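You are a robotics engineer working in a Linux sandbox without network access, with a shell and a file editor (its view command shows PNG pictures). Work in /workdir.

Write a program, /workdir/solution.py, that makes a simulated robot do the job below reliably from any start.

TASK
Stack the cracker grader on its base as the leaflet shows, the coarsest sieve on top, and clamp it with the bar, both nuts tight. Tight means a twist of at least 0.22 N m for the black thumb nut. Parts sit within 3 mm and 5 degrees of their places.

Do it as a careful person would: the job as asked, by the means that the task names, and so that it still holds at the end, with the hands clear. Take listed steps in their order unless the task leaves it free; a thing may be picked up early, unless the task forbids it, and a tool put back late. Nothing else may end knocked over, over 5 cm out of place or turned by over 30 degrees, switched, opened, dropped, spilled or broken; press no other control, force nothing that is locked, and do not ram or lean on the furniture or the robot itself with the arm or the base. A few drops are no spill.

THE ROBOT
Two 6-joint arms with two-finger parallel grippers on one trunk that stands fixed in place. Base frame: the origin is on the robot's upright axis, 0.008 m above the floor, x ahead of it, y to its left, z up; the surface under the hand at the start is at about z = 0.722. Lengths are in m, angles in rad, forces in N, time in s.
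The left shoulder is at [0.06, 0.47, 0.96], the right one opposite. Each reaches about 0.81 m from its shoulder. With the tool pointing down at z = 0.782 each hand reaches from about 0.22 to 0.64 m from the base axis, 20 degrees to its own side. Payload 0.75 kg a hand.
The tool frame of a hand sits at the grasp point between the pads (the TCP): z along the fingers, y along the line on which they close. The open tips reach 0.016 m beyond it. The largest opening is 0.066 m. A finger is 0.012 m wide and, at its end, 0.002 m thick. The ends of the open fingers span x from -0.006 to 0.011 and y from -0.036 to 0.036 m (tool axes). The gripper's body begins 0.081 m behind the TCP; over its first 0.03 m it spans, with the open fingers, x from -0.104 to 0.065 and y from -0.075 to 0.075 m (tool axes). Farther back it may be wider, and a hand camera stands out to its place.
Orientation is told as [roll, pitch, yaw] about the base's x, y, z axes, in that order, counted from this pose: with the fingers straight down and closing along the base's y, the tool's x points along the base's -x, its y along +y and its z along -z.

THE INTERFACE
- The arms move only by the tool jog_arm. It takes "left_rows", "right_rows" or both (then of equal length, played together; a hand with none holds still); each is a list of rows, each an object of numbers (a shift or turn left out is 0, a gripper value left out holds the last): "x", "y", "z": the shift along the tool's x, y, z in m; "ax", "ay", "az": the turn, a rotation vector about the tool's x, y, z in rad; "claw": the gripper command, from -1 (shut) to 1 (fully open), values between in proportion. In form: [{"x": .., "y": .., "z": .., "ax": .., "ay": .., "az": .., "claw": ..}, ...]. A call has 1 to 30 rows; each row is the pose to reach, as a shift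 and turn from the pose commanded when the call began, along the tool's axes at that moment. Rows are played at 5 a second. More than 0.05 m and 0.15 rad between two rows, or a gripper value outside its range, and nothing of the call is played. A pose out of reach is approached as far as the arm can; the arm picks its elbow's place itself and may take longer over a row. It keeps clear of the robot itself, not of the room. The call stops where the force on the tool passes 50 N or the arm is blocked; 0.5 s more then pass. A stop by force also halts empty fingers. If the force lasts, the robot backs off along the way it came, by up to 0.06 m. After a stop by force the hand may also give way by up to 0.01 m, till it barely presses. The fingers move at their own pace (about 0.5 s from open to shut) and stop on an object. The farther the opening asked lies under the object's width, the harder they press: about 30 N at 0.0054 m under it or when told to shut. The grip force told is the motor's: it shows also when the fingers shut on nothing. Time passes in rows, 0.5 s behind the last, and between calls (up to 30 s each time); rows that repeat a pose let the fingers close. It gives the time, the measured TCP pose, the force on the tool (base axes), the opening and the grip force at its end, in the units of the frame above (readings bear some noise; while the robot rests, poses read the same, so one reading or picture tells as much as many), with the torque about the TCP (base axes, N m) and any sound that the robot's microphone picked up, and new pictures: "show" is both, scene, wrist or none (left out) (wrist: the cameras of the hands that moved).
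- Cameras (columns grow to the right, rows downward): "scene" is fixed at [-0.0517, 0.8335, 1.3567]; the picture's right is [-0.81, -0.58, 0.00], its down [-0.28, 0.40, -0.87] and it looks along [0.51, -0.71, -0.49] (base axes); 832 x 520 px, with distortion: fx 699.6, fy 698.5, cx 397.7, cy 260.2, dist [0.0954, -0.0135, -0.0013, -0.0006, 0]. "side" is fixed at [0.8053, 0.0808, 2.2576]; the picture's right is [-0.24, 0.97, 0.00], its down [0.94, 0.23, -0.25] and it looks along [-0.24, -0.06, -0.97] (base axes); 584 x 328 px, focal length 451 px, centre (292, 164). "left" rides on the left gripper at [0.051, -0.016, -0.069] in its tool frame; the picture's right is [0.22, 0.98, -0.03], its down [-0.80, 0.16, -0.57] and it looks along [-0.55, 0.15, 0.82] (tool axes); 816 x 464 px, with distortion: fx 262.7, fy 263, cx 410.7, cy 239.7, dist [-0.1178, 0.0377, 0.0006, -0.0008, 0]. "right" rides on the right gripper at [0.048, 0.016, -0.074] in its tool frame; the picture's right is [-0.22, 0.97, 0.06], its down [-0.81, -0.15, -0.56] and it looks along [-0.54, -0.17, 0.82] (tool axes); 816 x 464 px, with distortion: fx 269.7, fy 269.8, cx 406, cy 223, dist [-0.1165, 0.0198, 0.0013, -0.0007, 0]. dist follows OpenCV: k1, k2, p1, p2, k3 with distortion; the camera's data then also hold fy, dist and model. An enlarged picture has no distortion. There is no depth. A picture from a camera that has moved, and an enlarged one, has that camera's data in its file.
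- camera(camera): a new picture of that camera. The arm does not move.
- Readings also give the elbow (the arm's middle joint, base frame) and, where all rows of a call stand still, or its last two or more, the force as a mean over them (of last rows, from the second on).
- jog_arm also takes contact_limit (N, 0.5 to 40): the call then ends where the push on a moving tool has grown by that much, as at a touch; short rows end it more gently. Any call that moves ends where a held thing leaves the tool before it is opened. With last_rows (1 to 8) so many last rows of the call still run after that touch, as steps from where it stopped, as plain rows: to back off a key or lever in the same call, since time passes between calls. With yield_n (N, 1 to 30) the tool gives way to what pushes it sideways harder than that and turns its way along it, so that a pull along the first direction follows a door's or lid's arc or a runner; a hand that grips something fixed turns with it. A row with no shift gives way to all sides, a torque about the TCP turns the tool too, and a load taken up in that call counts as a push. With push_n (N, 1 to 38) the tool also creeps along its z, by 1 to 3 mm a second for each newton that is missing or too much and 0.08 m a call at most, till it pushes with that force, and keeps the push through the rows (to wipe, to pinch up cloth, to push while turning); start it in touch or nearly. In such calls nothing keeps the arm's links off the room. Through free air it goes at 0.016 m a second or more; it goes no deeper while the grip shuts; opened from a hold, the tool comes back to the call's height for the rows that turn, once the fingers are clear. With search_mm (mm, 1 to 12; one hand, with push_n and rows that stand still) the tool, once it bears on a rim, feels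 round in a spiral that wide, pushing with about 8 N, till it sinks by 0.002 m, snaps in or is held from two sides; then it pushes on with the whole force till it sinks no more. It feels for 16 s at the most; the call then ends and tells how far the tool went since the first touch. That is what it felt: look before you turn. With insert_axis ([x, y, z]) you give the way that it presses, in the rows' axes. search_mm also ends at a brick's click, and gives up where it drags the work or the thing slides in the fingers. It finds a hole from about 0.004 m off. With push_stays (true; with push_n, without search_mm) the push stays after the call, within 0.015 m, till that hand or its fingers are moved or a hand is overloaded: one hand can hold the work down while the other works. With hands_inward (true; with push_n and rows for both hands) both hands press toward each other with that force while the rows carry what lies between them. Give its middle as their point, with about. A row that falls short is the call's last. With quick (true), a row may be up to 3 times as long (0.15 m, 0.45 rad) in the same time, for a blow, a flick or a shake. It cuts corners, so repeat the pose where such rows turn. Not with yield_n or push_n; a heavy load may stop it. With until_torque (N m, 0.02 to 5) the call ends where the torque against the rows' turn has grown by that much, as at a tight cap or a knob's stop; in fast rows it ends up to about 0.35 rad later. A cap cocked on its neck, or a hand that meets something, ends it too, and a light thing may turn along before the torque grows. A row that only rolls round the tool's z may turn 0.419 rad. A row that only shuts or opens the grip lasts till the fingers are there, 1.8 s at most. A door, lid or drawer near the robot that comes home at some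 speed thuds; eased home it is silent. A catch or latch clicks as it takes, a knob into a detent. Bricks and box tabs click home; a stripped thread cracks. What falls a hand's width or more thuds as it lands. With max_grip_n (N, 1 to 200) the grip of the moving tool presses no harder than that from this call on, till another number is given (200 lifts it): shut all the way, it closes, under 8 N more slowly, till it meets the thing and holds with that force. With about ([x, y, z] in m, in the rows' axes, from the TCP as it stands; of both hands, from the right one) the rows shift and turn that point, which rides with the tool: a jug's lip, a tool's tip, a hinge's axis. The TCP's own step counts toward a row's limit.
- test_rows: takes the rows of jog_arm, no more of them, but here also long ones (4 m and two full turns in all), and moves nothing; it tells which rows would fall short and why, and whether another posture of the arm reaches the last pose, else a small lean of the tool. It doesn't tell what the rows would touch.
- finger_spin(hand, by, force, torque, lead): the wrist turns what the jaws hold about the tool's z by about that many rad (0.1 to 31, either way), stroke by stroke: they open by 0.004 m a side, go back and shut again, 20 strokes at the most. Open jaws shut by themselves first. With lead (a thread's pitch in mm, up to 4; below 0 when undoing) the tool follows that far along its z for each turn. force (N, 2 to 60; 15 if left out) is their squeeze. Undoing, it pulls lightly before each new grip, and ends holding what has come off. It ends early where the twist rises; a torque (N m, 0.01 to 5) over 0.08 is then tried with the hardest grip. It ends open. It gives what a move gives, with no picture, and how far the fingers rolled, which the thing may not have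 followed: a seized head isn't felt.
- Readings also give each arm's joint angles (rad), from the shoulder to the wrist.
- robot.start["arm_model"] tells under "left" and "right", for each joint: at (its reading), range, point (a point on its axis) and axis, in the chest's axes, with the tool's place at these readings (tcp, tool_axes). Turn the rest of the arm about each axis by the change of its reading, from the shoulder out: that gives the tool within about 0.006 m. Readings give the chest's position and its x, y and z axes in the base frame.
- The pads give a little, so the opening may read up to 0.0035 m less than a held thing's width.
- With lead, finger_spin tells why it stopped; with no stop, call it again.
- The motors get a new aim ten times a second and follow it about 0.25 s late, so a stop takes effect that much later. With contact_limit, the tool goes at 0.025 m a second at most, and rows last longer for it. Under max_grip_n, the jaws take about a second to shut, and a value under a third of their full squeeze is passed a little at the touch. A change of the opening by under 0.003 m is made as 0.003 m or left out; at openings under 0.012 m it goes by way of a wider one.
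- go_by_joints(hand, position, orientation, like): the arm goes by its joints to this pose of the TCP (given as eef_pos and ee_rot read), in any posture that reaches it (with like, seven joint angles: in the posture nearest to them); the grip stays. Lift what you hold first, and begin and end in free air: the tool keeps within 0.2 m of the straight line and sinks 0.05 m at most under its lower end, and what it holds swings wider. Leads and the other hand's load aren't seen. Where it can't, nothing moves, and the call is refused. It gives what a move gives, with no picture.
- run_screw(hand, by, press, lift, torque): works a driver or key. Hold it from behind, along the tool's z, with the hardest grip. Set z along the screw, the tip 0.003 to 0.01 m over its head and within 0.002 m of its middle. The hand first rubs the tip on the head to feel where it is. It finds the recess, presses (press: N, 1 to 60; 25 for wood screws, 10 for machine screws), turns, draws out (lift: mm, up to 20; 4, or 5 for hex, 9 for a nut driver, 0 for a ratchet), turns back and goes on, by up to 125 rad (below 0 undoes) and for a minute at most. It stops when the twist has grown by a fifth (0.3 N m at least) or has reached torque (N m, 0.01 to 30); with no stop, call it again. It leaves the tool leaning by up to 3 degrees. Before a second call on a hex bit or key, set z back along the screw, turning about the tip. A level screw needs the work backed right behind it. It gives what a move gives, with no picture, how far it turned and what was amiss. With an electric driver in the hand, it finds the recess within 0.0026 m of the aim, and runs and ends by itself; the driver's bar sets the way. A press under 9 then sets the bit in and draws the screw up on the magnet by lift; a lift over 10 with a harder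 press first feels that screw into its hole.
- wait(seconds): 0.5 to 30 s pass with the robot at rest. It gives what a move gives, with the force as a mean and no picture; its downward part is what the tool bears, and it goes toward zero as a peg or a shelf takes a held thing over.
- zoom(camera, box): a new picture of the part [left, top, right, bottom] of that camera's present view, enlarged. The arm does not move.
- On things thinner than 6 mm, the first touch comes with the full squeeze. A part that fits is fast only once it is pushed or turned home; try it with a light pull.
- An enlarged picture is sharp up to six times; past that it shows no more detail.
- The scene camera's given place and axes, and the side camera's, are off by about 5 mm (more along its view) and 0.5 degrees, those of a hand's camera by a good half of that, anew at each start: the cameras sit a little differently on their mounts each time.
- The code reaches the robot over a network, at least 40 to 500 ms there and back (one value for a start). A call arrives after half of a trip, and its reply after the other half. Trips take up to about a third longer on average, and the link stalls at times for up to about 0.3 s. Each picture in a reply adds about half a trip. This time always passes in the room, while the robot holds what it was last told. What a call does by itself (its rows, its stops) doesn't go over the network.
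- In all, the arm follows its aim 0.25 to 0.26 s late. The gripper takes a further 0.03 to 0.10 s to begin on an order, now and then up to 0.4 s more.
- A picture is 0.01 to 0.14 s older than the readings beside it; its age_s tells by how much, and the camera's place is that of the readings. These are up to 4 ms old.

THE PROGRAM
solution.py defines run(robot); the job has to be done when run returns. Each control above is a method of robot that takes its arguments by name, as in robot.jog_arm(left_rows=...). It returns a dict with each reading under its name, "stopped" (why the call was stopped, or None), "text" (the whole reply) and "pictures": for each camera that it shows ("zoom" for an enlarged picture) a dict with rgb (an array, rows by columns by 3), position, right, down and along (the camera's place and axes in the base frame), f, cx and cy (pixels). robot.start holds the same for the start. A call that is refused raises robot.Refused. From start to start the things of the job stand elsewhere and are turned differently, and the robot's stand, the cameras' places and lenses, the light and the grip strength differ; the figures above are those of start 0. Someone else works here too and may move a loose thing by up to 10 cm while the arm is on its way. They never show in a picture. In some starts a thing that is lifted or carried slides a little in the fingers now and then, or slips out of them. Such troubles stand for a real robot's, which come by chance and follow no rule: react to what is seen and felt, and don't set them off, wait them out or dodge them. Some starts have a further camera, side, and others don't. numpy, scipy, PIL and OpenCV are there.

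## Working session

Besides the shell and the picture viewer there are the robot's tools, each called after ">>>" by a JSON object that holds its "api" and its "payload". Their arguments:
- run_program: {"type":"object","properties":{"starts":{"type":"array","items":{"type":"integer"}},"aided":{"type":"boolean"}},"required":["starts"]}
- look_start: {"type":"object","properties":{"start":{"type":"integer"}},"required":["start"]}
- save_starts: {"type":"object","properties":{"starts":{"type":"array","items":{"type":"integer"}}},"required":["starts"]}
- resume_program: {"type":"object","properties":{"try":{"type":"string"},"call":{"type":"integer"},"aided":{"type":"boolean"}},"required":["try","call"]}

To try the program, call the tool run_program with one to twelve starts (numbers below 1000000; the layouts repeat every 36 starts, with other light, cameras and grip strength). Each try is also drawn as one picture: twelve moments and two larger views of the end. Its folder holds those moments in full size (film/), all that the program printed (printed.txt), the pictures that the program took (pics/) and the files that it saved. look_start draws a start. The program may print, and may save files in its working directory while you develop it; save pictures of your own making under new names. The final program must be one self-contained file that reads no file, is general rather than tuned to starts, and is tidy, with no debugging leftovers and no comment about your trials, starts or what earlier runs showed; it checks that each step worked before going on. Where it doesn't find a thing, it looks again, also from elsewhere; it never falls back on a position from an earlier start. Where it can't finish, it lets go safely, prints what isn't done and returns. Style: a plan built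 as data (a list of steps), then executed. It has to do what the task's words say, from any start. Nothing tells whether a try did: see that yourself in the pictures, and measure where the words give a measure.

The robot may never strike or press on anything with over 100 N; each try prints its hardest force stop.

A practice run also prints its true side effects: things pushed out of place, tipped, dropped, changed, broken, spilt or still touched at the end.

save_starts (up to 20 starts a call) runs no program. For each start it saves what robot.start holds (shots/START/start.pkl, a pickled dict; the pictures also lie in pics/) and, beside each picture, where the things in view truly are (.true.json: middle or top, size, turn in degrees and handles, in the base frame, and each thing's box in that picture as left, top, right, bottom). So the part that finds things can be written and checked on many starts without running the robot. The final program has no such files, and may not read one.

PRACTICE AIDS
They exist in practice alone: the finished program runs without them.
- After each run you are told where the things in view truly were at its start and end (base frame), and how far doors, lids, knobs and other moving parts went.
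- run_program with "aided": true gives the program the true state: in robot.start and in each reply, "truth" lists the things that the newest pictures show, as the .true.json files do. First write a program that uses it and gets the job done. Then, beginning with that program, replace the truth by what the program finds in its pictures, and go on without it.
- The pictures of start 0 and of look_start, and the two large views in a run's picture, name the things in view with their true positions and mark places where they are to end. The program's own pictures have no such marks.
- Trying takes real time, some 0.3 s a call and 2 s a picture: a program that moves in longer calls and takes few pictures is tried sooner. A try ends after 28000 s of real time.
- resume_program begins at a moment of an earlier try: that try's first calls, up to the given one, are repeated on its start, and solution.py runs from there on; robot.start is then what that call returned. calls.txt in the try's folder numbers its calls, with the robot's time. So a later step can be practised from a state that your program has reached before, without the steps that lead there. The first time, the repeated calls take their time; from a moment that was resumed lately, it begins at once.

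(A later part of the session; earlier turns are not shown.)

>>> {"api": "run_program", "payload": {"starts": [0,37,76,113,153,194], "aided": true}}

```text
start 0: the program ran to its end; ended at 1347 s after 629 calls; force stops 0; side effects: none; picture: runs/024_start0/film.png
truly, at the start (base frame, m): grader base middle [0.515, 0.011, 0.819], turned -88.0 degrees; crumb pan middle [0.645, 0.369, 0.746], turned 26.0 degrees; medium sieve middle [0.663, -0.345, 0.746], turned -64.0 degrees; fine sieve middle [0.576, -0.206, 0.746], turned 24.0 degrees; coarse sieve middle [0.446, 0.375, 0.746], turned -43.0 degrees; grader lid middle [0.492, 0.241, 0.742], turned 132.0 degrees; clamp bar middle [0.423, -0.293, 0.735], turned 115.0 degrees; black thumb nut middle [0.466, -0.213, 0.735], turned 38.0 degrees; black thumb nut middle [0.509, -0.338, 0.735], turned -80.0 degrees; grader parts board middle [0.531, -0.286, 0.725], turned -79.0 degrees
truly, at the end (base frame, m): grader base middle [0.517, 0.006, 0.819], turned -89.0 degrees; crumb pan middle [0.517, 0.006, 0.781], turned -15.0 degrees; medium sieve middle [0.516, 0.006, 0.808], turned -38.0 degrees; fine sieve middle [0.517, 0.007, 0.834], turned 16.0 degrees; coarse sieve middle [0.516, 0.006, 0.861], turned 35.0 degrees; grader lid middle [0.516, 0.006, 0.883], turned 166.0 degrees; clamp bar middle [0.517, 0.007, 0.901], turned 91.0 degrees; black thumb nut middle [0.516, 0.086, 0.913], turned 60.0 degrees; black thumb nut middle [0.518, -0.073, 0.913], turned 150.0 degrees; brown mailer left front ear middle [0.423, -0.58, 0.723], turned to -0.0 degrees (shut 90.0, open 0.0); brown mailer left inner wall middle [0.518, -0.531, 0.723], turned to 0.0 degrees (shut 90.0, open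 0.0); brown mailer left wall top middle [0.514, -0.56, 0.723], turned to 0.0 degrees (shut 90.0, open 0.0); brown mailer left outer wall middle [0.51, -0.589, 0.723], turned to 0.0 degrees (shut 90.0, open 0.0); brown mailer front wall middle [0.406, -0.701, 0.723], turned to 0.0 degrees (shut 90.0, open 0.0); grader parts board middle [0.544, 0.318, 0.725], turned -90.0 degrees; brown mailer middle [0.493, -0.713, 0.723], turned -98.0 degrees
truly, parts that move: brown mailer left front ear turns from 90 (shut) to 0 (open) degrees: -0 at the start, -0 to -0 on the way, -0 at the end; brown mailer left inner wall turns from 90 (shut) to 0 (open) degrees: 0 at the start, 0 to 0 on the way, 0 at the end; brown mailer left wall top turns from 90 (shut) to 0 (open) degrees: 0 at the start, 0 to 0 on the way, 0 at the end; brown mailer left outer wall turns from 90 (shut) to 0 (open) degrees: 0 at the start, 0 to 0 on the way, 0 at the end; brown mailer front wall turns from 90 (shut) to 0 (open) degrees: 0 at the start, 0 to 0 on the way, 0 at the end; brown mailer left back ear turns from 90 (shut) to 0 (open) degrees: 0 at the start, 0 to 0 on the way, 0 at the end; brown mailer left lid wing turns from 90 (shut) to 0 (open) degrees: 0 at the start, 0 to 0 on the way, 0 at the end

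start 37: the program ran to its end; ended at 1751 s after 780 calls; force stops 0; side effects: none; picture: runs/024_start37/film.png
truly, at the start (base frame, m): grader base middle [0.441, 0.096, 0.843], turned 91.0 degrees; crumb pan middle [0.678, 0.444, 0.758], turned -178.0 degrees; fine sieve middle [0.615, -0.31, 0.76], turned -11.0 degrees; medium sieve middle [0.439, 0.44, 0.76], turned 63.0 degrees; coarse sieve middle [0.471, 0.294, 0.76], turned 176.0 degrees; grader lid middle [0.534, -0.111, 0.756], turned -6.0 degrees; clamp bar middle [0.384, -0.177, 0.748], turned 89.0 degrees; black thumb nut middle [0.499, -0.208, 0.749], turned 95.0 degrees; black thumb nut middle [0.44, -0.222, 0.749], turned 175.0 degrees; grader parts board middle [0.517, 0.373, 0.737], turned -85.0 degrees; grader parts board middle [0.482, -0.18, 0.737], turned -92.0 degrees; grader leaflet middle [0.792, 0.043, 0.866], turned -95.0 degrees
truly, at the end (base frame, m): grader base middle [0.441, 0.097, 0.843], turned 91.0 degrees; crumb pan middle [0.441, 0.097, 0.8], turned 142.0 degrees; fine sieve middle [0.44, 0.097, 0.83], turned 3.0 degrees; medium sieve middle [0.44, 0.098, 0.86], turned -177.0 degrees; coarse sieve middle [0.44, 0.098, 0.89], turned -145.0 degrees; grader lid middle [0.441, 0.097, 0.915], turned 68.0 degrees; clamp bar middle [0.441, 0.096, 0.936], turned -88.0 degrees; black thumb nut middle [0.439, 0.186, 0.949], turned 130.0 degrees; black thumb nut middle [0.443, 0.007, 0.949], turned -166.0 degrees; brown mailer front wall middle [0.399, -0.584, 0.735], turned to 0.0 degrees (shut 90.0, open 0.0); brown mailer left front ear middle [0.478, -0.491, 0.735], turned to -0.0 degrees (shut 90.0, open 0.0); brown mailer right front ear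 middle [0.322, -0.679, 0.735], turned to -0.0 degrees (shut 90.0, open 0.0); brown mailer middle [0.467, -0.64, 0.735], turned -130.0 degrees; brown mailer left outer wall middle [0.547, -0.544, 0.735], turned to 0.0 degrees (shut 90.0, open 0.0); grader parts board middle [0.517, 0.373, 0.737], turned -85.0 degrees; brown mailer left wall top middle [0.566, -0.521, 0.735], turned to 0.0 degrees (shut 90.0, open 0.0)
truly, parts that move: brown mailer front wall turns from 90 (shut) to 0 (open) degrees: 0 at the start, 0 to 0 on the way, 0 at the end; brown mailer left front ear turns from 90 (shut) to 0 (open) degrees: -0 at the start, -0 to -0 on the way, -0 at the end; brown mailer right front ear turns from 90 (shut) to 0 (open) degrees: -0 at the start, -0 to -0 on the way, -0 at the end; brown mailer left outer wall turns from 90 (shut) to 0 (open) degrees: 0 at the start, 0 to 0 on the way, 0 at the end; brown mailer left wall top turns from 90 (shut) to 0 (open) degrees: 0 at the start, 0 to 0 on the way, 0 at the end; brown mailer right outer wall turns from 90 (shut) to 0 (open) degrees: 0 at the start, 0 to 0 on the way, 0 at the end; brown mailer left inner wall turns from 90 (shut) to 0 (open) degrees: 0 at the start, 0 to 0 on the way, 0 at the end; brown mailer left back ear turns from 90 (shut) to 0 (open) degrees: 0 at the start, 0 to 0 on the way, 0 at the end

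start 76: the program ran to its end; ended at 955 s after 529 calls; force stops 0; side effects: none; picture: runs/024_start76/film.png
truly, at the start (base frame, m): grader base middle [0.51, -0.051, 0.829], turned -122.0 degrees; crumb pan middle [0.587, -0.415, 0.752], turned -27.0 degrees; medium sieve middle [0.365, 0.335, 0.754], turned -52.0 degrees; fine sieve middle [0.579, 0.326, 0.751], turned 80.0 degrees; coarse sieve middle [0.362, 0.146, 0.754], turned 125.0 degrees; grader lid middle [0.527, -0.253, 0.749], turned 132.0 degrees; clamp bar middle [0.347, -0.307, 0.742], turned 89.0 degrees; black thumb nut middle [0.354, -0.149, 0.735], turned -151.0 degrees; black thumb nut middle [0.43, -0.385, 0.743], turned -81.0 degrees; grader parts board middle [0.418, 0.243, 0.732], turned -90.0 degrees; grader parts board middle [0.442, -0.334, 0.732], turned -98.0 degrees
truly, at the end (base frame, m): grader base middle [0.51, -0.051, 0.829], turned -122.0 degrees; crumb pan middle [0.511, -0.051, 0.79], turned 1.0 degrees; medium sieve middle [0.511, -0.051, 0.817], turned 61.0 degrees; fine sieve middle [0.511, -0.051, 0.844], turned 71.0 degrees; coarse sieve middle [0.511, -0.051, 0.872], turned -172.0 degrees; grader lid middle [0.511, -0.052, 0.894], turned -160.0 degrees; clamp bar middle [0.511, -0.051, 0.914], turned -122.0 degrees; black thumb nut middle [0.34, 0.004, 0.735], turned -60.0 degrees; black thumb nut middle [0.43, -0.385, 0.743], turned -81.0 degrees; brown mailer left inner wall middle [0.33, -0.592, 0.73], turned to 0.0 degrees (shut 90.0, open 0.0); brown mailer left wall top middle [0.334, -0.621, 0.73], turned to 0.0 degrees (shut 90.0, open 0.0); brown mailer left outer wall middle [0.338, -0.651, 0.73], turned to 0.0 degrees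 (shut 90.0, open 0.0); brown mailer left back ear middle [0.424, -0.642, 0.73], turned to 0.0 degrees (shut 90.0, open 0.0); brown mailer left front ear middle [0.252, -0.665, 0.73], turned to -0.0 degrees (shut 90.0, open 0.0); grader parts board middle [0.442, -0.334, 0.732], turned -98.0 degrees; brown mailer left lid wing middle [0.515, -0.645, 0.73], turned to 0.0 degrees (shut 90.0, open 0.0)
truly, parts that move: brown mailer left inner wall turns from 90 (shut) to 0 (open) degrees: 0 at the start, 0 to 0 on the way, 0 at the end; brown mailer left wall top turns from 90 (shut) to 0 (open) degrees: 0 at the start, 0 to 0 on the way, 0 at the end; brown mailer left outer wall turns from 90 (shut) to 0 (open) degrees: 0 at the start, 0 to 0 on the way, 0 at the end; brown mailer left back ear turns from 90 (shut) to 0 (open) degrees: 0 at the start, 0 to 0 on the way, 0 at the end; brown mailer left front ear turns from 90 (shut) to 0 (open) degrees: -0 at the start, -0 to -0 on the way, -0 at the end; brown mailer left lid wing turns from 90 (shut) to 0 (open) degrees: 0 at the start, 0 to 0 on the way, 0 at the end; brown mailer back wall turns from 90 (shut) to 0 (open) degrees: -0 at the start, -0 to -0 on the way, -0 at the end; brown mailer lid turns from 90 (shut) to 0 (open) degrees: -0 at the start, -0 to -0 on the way, -0 at the end

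start 113: the program ran to its end; ended at 1795 s after 839 calls; force stops 8, the hardest at 52 N; side effects: grader bar is still touched; grader nut1 is still touched; picture: runs/024_start113/film.png
truly, at the start (base frame, m): grader base middle [0.489, 0.142, 0.832], turned -61.0 degrees; crumb pan middle [0.549, 0.472, 0.755], turned 69.0 degrees; medium sieve middle [0.493, -0.066, 0.756], turned -39.0 degrees; fine sieve middle [0.501, -0.316, 0.756], turned -67.0 degrees; coarse sieve middle [0.353, 0.327, 0.756], turned 112.0 degrees; grader lid middle [0.333, 0.485, 0.752], turned 117.0 degrees; clamp bar middle [0.287, -0.109, 0.745], turned -85.0 degrees; black thumb nut middle [0.491, -0.2, 0.746], turned 37.0 degrees; black thumb nut middle [0.38, -0.218, 0.746], turned 15.0 degrees; grader parts board middle [0.423, -0.176, 0.736], turned -83.0 degrees; grader parts board middle [0.403, 0.413, 0.736], turned -83.0 degrees; grader leaflet middle [0.727, 0.12, 0.865], turned -85.0 degrees; brown mailer left inner wall middle [0.311, -0.421, 0.733], turned to 0.0 degrees (shut 90.0, open 0.0); brown mailer left wall top middle [0.322, -0.449, 0.733], turned to 0.0 degrees (shut 90.0, open 0.0); brown mailer left back ear middle [0.415, -0.448, 0.733], turned to 0.0 degrees (shut 90.0, open 0.0); brown mailer left outer wall middle [0.333, -0.476, 0.733], turned to 0.0 degrees (shut 90.0, open 0.0)
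truly, at the end (base frame, m): grader base middle [0.438, 0.039, 0.832], turned -117.0 degrees; crumb pan middle [0.438, 0.039, 0.793], turned 43.0 degrees; medium sieve middle [0.438, 0.039, 0.82], turned -18.0 degrees; fine sieve middle [0.438, 0.04, 0.847], turned 19.0 degrees; coarse sieve middle [0.438, 0.04, 0.874], turned -92.0 degrees; grader lid middle [0.438, 0.039, 0.897], turned -119.0 degrees; clamp bar middle [0.437, 0.039, 0.916], turned -117.0 degrees; black thumb nut middle [0.474, 0.112, 0.928], turned -60.0 degrees; black thumb nut middle [0.401, -0.033, 0.928], turned 49.0 degrees; grader parts board middle [0.418, -0.223, 0.736], turned -88.0 degrees; brown mailer left outer wall middle [0.333, -0.476, 0.733], turned to 0.0 degrees (shut 90.0, open 0.0); brown mailer left wall top middle [0.322, -0.449, 0.733], turned to 0.0 degrees (shut 90.0, open 0.0); brown mailer left inner wall middle [0.311, -0.421, 0.733], turned to 0.0 degrees (shut 90.0, open 0.0); brown mailer left front ear middle [0.253, -0.511, 0.733], turned to -0.0 degrees (shut 90.0, open 0.0); brown mailer left back ear middle [0.415, -0.448, 0.733], turned to 0.0 degrees (shut 90.0, open 0.0); brown mailer middle [0.379, -0.593, 0.733], turned -69.0 degrees
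truly, parts that move: brown mailer left inner wall turns from 90 (shut) to 0 (open) degrees: 0 at the start, 0 to 0 on the way, 0 at the end; brown mailer left wall top turns from 90 (shut) to 0 (open) degrees: 0 at the start, 0 to 0 on the way, 0 at the end; brown mailer left back ear turns from 90 (shut) to 0 (open) degrees: 0 at the start, 0 to 0 on the way, 0 at the end; brown mailer left outer wall turns from 90 (shut) to 0 (open) degrees: 0 at the start, 0 to 0 on the way, 0 at the end; brown mailer left lid wing turns from 90 (shut) to 0 (open) degrees: 0 at the start, 0 to 0 on the way, 0 at the end; brown mailer left front ear turns from 90 (shut) to 0 (open) degrees: -0 at the start, -0 to -0 on the way, -0 at the end; brown mailer front wall turns from 90 (shut) to 0 (open) degrees: 0 at the start, 0 to 0 on the way, 0 at the end; brown mailer back wall turns from 90 (shut) to 0 (open) degrees: -0 at the start, -0 to -0 on the way, -0 at the end

start 153: the program ran to its end; ended at 668 s after 405 calls; force stops 0; side effects: none; picture: runs/024_start153/film.png
truly, at the start (base frame, m): grader base middle [0.483, 0.036, 0.83], turned 104.0 degrees; crumb pan middle [0.44, 0.417, 0.757], turned -36.0 degrees; medium sieve middle [0.618, 0.439, 0.757], turned -152.0 degrees; fine sieve middle [0.745, -0.306, 0.757], turned 19.0 degrees; coarse sieve middle [0.466, 0.27, 0.757], turned -162.0 degrees; grader lid middle [0.639, -0.149, 0.753], turned -16.0 degrees; clamp bar middle [0.508, -0.265, 0.746], turned -83.0 degrees; black thumb nut middle [0.464, -0.123, 0.747], turned -114.0 degrees; black thumb nut middle [0.567, -0.293, 0.747], turned 44.0 degrees; grader parts board middle [0.589, -0.233, 0.737], turned -82.0 degrees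; grader parts board middle [0.525, 0.347, 0.737], turned -80.0 degrees
truly, at the end (base frame, m): grader base middle [0.483, 0.036, 0.83], turned 104.0 degrees; crumb pan middle [0.482, 0.036, 0.792], turned 66.0 degrees; medium sieve middle [0.482, 0.037, 0.818], turned 160.0 degrees; fine sieve middle [0.483, 0.037, 0.844], turned 19.0 degrees; coarse sieve middle [0.483, 0.036, 0.871], turned -99.0 degrees; grader lid middle [0.484, 0.036, 0.893], turned -1.0 degrees; clamp bar middle [0.508, -0.265, 0.746], turned -83.0 degrees; black thumb nut middle [0.464, -0.123, 0.747], turned -114.0 degrees; black thumb nut middle [0.567, -0.293, 0.747], turned 44.0 degrees; brown mailer left front ear middle [0.455, -0.61, 0.734], turned to -0.0 degrees (shut 90.0, open 0.0); brown mailer left inner wall middle [0.515, -0.522, 0.734], turned to 0.0 degrees (shut 90.0, open 0.0); brown mailer left wall top middle [0.525, -0.55, 0.734], turned to 0.0 degrees (shut 90.0, open 0.0); brown mailer left outer wall middle [0.535, -0.578, 0.734], turned to 0.0 degrees (shut 90.0, open 0.0); grader parts board middle [0.525, 0.347, 0.737], turned -80.0 degrees; brown mailer front wall middle [0.496, -0.725, 0.734], turned to 0.0 degrees (shut 90.0, open 0.0); brown mailer left back ear middle [0.618, -0.551, 0.734], turned to 0.0 degrees (shut 90.0, open 0.0)
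truly, parts that move: brown mailer left front ear turns from 90 (shut) to 0 (open) degrees: -0 at the start, -0 to -0 on the way, -0 at the end; brown mailer left inner wall turns from 90 (shut) to 0 (open) degrees: 0 at the start, 0 to 0 on the way, 0 at the end; brown mailer left wall top turns from 90 (shut) to 0 (open) degrees: 0 at the start, 0 to 0 on the way, 0 at the end; brown mailer left outer wall turns from 90 (shut) to 0 (open) degrees: 0 at the start, 0 to 0 on the way, 0 at the end; brown mailer front wall turns from 90 (shut) to 0 (open) degrees: 0 at the start, 0 to 0 on the way, 0 at the end; brown mailer left back ear turns from 90 (shut) to 0 (open) degrees: 0 at the start, 0 to 0 on the way, 0 at the end; brown mailer left lid wing turns from 90 (shut) to 0 (open) degrees: 0 at the start, 0 to 0 on the way, 0 at the end; brown mailer tuck flap turns from 90 (shut) to 0 (open) degrees: -0 at the start, -0 to -0 on the way, -0 at the end

start 194: the program ran to its end; ended at 1371 s after 603 calls; force stops 0; side effects: none; picture: runs/024_start194/film.png
truly, at the start (base frame, m): grader base middle [0.412, 0.351, 0.826], turned -173.0 degrees; crumb pan middle [0.514, 0.688, 0.746], turned -19.0 degrees; fine sieve middle [0.506, 0.114, 0.746], turned 6.0 degrees; medium sieve middle [0.289, 0.694, 0.746], turned 154.0 degrees; coarse sieve middle [0.501, -0.043, 0.746], turned 118.0 degrees; grader lid middle [0.321, 0.536, 0.742], turned 83.0 degrees; clamp bar middle [0.329, 0.012, 0.735], turned 96.0 degrees; black thumb nut middle [0.327, 0.19, 0.728], turned 58.0 degrees; black thumb nut middle [0.405, -0.009, 0.735], turned 98.0 degrees; grader leaflet middle [0.73, 0.225, 0.854], turned -86.0 degrees; grader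 parts board middle [0.432, 0.039, 0.725], turned -85.0 degrees; grader parts board middle [0.38, 0.614, 0.725], turned -90.0 degrees; brown mailer left front ear middle [0.297, -0.25, 0.722], turned to -0.0 degrees (shut 90.0, open 0.0); brown mailer left inner wall middle [0.404, -0.242, 0.722], turned to 0.0 degrees (shut 90.0, open 0.0); brown mailer left wall top middle [0.388, -0.267, 0.722], turned to 0.0 degrees (shut 90.0, open 0.0); brown mailer left outer wall middle [0.373, -0.292, 0.722], turned to 0.0 degrees (shut 90.0, open 0.0)
truly, at the end (base frame, m): grader base middle [0.412, 0.351, 0.826], turned -173.0 degrees; crumb pan middle [0.412, 0.35, 0.785], turned 55.0 degrees; fine sieve middle [0.412, 0.351, 0.814], turned 129.0 degrees; medium sieve middle [0.412, 0.352, 0.842], turned 113.0 degrees; coarse sieve middle [0.412, 0.351, 0.87], turned -83.0 degrees; grader lid middle [0.412, 0.352, 0.894], turned 35.0 degrees; clamp bar middle [0.412, 0.351, 0.914], turned 7.0 degrees; black thumb nut middle [0.497, 0.361, 0.927], turned 28.0 degrees; black thumb nut middle [0.327, 0.341, 0.927], turned 27.0 degrees; brown mailer right back ear middle [0.318, -0.548, 0.722], turned to 0.0 degrees (shut 90.0, open 0.0); brown mailer back wall middle [0.383, -0.445, 0.722], turned to -0.0 degrees (shut 90.0, open 0.0); cracker sample box middle [0.378, -0.686, 0.776], turned 81.0 degrees; brown mailer right outer wall middle [0.242, -0.506, 0.722], turned to 0.0 degrees (shut 90.0, open 0.0); brown mailer middle [0.308, -0.399, 0.722], turned -121.0 degrees; brown mailer right wall top middle [0.227, -0.531, 0.722], turned to 0.0 degrees (shut 90.0, open 0.0); brown mailer right lid wing middle [0.403, -0.582, 0.722], turned to 0.0 degrees (shut 90.0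, open 0.0)
truly, parts that move: brown mailer left front ear turns from 90 (shut) to 0 (open) degrees: -0 at the start, -0 to -0 on the way, -0 at the end; brown mailer left inner wall turns from 90 (shut) to 0 (open) degrees: 0 at the start, 0 to 0 on the way, 0 at the end; brown mailer left wall top turns from 90 (shut) to 0 (open) degrees: 0 at the start, 0 to 0 on the way, 0 at the end; brown mailer left outer wall turns from 90 (shut) to 0 (open) degrees: 0 at the start, 0 to 0 on the way, 0 at the end; brown mailer right back ear turns from 90 (shut) to 0 (open) degrees: 0 at the start, 0 to 0 on the way, 0 at the end; brown mailer back wall turns from 90 (shut) to 0 (open) degrees: -0 at the start, -0 to -0 on the way, -0 at the end; brown mailer right outer wall turns from 90 (shut) to 0 (open) degrees: 0 at the start, 0 to 0 on the way, 0 at the end; brown mailer right lid wing turns from 90 (shut) to 0 (open) degrees: 0 at the start, 0 to 0 on the way, 0 at the end
```

```bash
cd /workdir; dev/sm 024
```

```text
== 024_start0 629 1347.3 s real time 2372
Trouble at 'set the second sieve on the first': the fine sieve is not where it was
 279 450 relay? direct 2.69 best 2.69 None
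 351 558 relay? direct inf best 2.33 [0.42 -0.1 0.73]
 409 690 wrench left sweep 50 lean 38 left 38.7
 433 737 wrench left sweep 130 lean 30 left 35.1
 507 986 tightened 0.44 gap 0.27 left -1.4 T(515 90 913 y60 t0) T(517 10 819 y-89 t0 s0.946)
 539 1036 wrench right sweep 80 lean 22 left 45.7
 557 1074 wrench right sweep 120 lean 38 left 36.5
 627 1337 tightened 0.39 gap 0.43 left 0.2 T(518 -73 913 y150 t0) T(517 6 819 y-89 t0 s0.946)
  end T(517 6 819 y-89 t0 s0.946) p(-0.5 0.1|0 0) m(-0.7 0.2|-1 0) f(-0.5 0.6|0 1) c(-0.8 0.0|-1 0) l(-0.3 -0.0|-1 0) b(-0.2 0.8|0 1)
== 024_start113 839 1794.7 s real time 3582
 150 271 relay? direct inf best 0.52 [0.36 0.06 0.73]
 361 574 relay? direct inf best 0.71 [0.34 0. 0.73]
 461 723 wrench left sweep 170 lean 10 left 45.3
 482 769 wrench left sweep 280 lean 0 left 42.4
 552 1044 tightened 0.40 gap 0.15 left 0.0 T(453 216 928 y-10 t0) T(486 142 832 y-66 t0 s0.968)
 556 1053 relay? direct inf best 1.27 [0.34 0. 0.73]
 610 1144 wrench left sweep 60 lean 23 left 45.5
 632 1189 wrench left sweep 100 lean 37 left 42.4
Trouble at 'tighten the second nut': the nut and the base are not seen where they should be
Trouble at 'tighten the second nut': the nut and the base are not seen where they should be
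 [call 778 jog_arm ['stopped: stopped in row 25 (left hand): the force on the tool passed its limit at 50 N (the readings are from after the stop); the commanded pose is 
 [call 779 go_by_joints ['stops so far: 1, the hardest at 50 N'] ]
Trouble at 'tighten the second nut': the left arm stopped: stopped in row 25 (left hand): the force on the tool passed its limit at 50 N (the readings are from after the 
 [call 780 jog_arm ['stops so far: 1, the hardest at 50 N'] ]
  end T(506 144 832 y-83 t0 s0.968) p(-0.5 0.1|0 1) m(-0.8 0.4|-1 1) f(-0.9 0.7|-1 1) c(-0.4 0.4|0 1) l(-0.2 -0.3|0 0) b(0.7 -0.8|0 -1)
== 024_start153 405 668.1 s real time 957
Trouble at 'set the second sieve on the first': the fine sieve does not sit right
 330 499 relay? direct inf best inf None
Trouble at 'lay the bar over the studs': no hand can bring the bar to its place
 348 540 relay? direct inf best inf None
Trouble at 'lay the bar over the studs': no hand can bring the bar to its place
 365 577 relay? direct inf best inf None
Trouble at 'lay the bar over the studs': no hand can bring the bar to its place
 382 614 relay? direct inf best inf None
Trouble at 'lay the bar over the studs': no hand can bring the bar to its place
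 399 651 relay? direct inf best inf None
Trouble at 'lay the bar over the studs': no hand can bring the bar to its place
GAVE UP
  end T(483 36 830 y104 t0 s0.941)
== 024_start194 603 1371.1 s real time 2305
 [call 124 jog_arm ['stopped: stopped in row 1 (left hand): the held thing left the tool; the commanded pose is now the measured one', 'stopped in row 1 (left hand): the 
Trouble at 'set the first sieve on the pan': the left arm stopped: stopped in row 1 (left hand): the held thing left the tool; the commanded pose is now the measured one
Trouble at 'start the first nut': the fingers do not get around the nut
 390 652 wrench left sweep 170 lean 7 left 44.4
 408 694 wrench left sweep 280 lean 1 left 41.5
 481 979 tightened 0.58 gap 0.13 left -1.0 T(497 361 927 y28 t0) T(412 351 826 y-173 t0 s1.018)
 512 1034 wrench left sweep 160 lean 15 left 45.4
 530 1079 wrench left sweep 280 lean 0 left 42.1
 600 1356 tightened 0.44 gap 0.16 left -0.3 T(327 341 927 y27 t0) T(412 351 826 y-173 t0 s1.018)
  end T(412 351 826 y-173 t0 s1.018) p(0.0 -0.6|0 -1) f(-0.0 -0.3|0 0) m(-0.5 0.5|0 1) c(-0.4 0.2|0 0) l(-0.2 0.3|0 1) b(0.0 0.4|0 0)
== 024_start37 780 1750.5 s real time 2856
Trouble at 'set the pan on the base': the pan does not sit right
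 369 609 relay? direct 2.67 best 1.94 [0.39 -0.1 0.74]
 496 852 relay? direct inf best 1.87 [0.37 -0.07 0.74]
 563 973 wrench left sweep 170 lean 14 left 43.1
 581 1020 wrench left sweep 280 lean 0 left 39.9
 645 1298 tightened 0.43 gap -0.15 left -0.1 T(439 186 949 y129 t0) T(441 97 843 y91 t0 s1.067)
 679 1371 wrench right sweep 70 lean 31 left 43.2
 701 1423 wrench left sweep 100 lean 30 left 40.5
 778 1740 tightened 0.56 gap -0.16 left 0.6 T(443 7 949 y-166 t0) T(441 97 843 y91 t0 s1.067)
  end T(441 97 843 y91 t0 s1.067) p(-0.4 0.2|0 0) f(-1.1 0.8|-1 0) m(-1.2 1.4|-1 1) c(-0.5 0.6|-1 1) l(-0.3 -0.5|0 0) b(-0.4 -0.5|0 -1)
== 024_start76 529 954.4 s real time 1210
 320 562 relay? direct 3.62 best 2.37 [0.34 -0.04 0.74]
Trouble at 'start the first nut': no hand can bring the nut to its place
 362 647 relay? direct 3.89 best 2.96 [0.34 -0.1 0.74]
Trouble at 'start the first nut': no hand can bring the nut to its place
 410 734 relay? direct 4.03 best 2.79 [0.34 -0.01 0.74]
Trouble at 'start the first nut': no hand can bring the nut to its place
 454 818 relay? direct inf best 3.01 [0.34 -0.07 0.74]
Trouble at 'start the first nut': no hand can bring the nut to its place
 496 897 relay? direct inf best 3.06 [0.34 0. 0.74]
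Trouble at 'start the first nut': no hand can bring the nut to its place
GAVE UP
  end T(510 -51 829 y-122 t0 s0.975)
```

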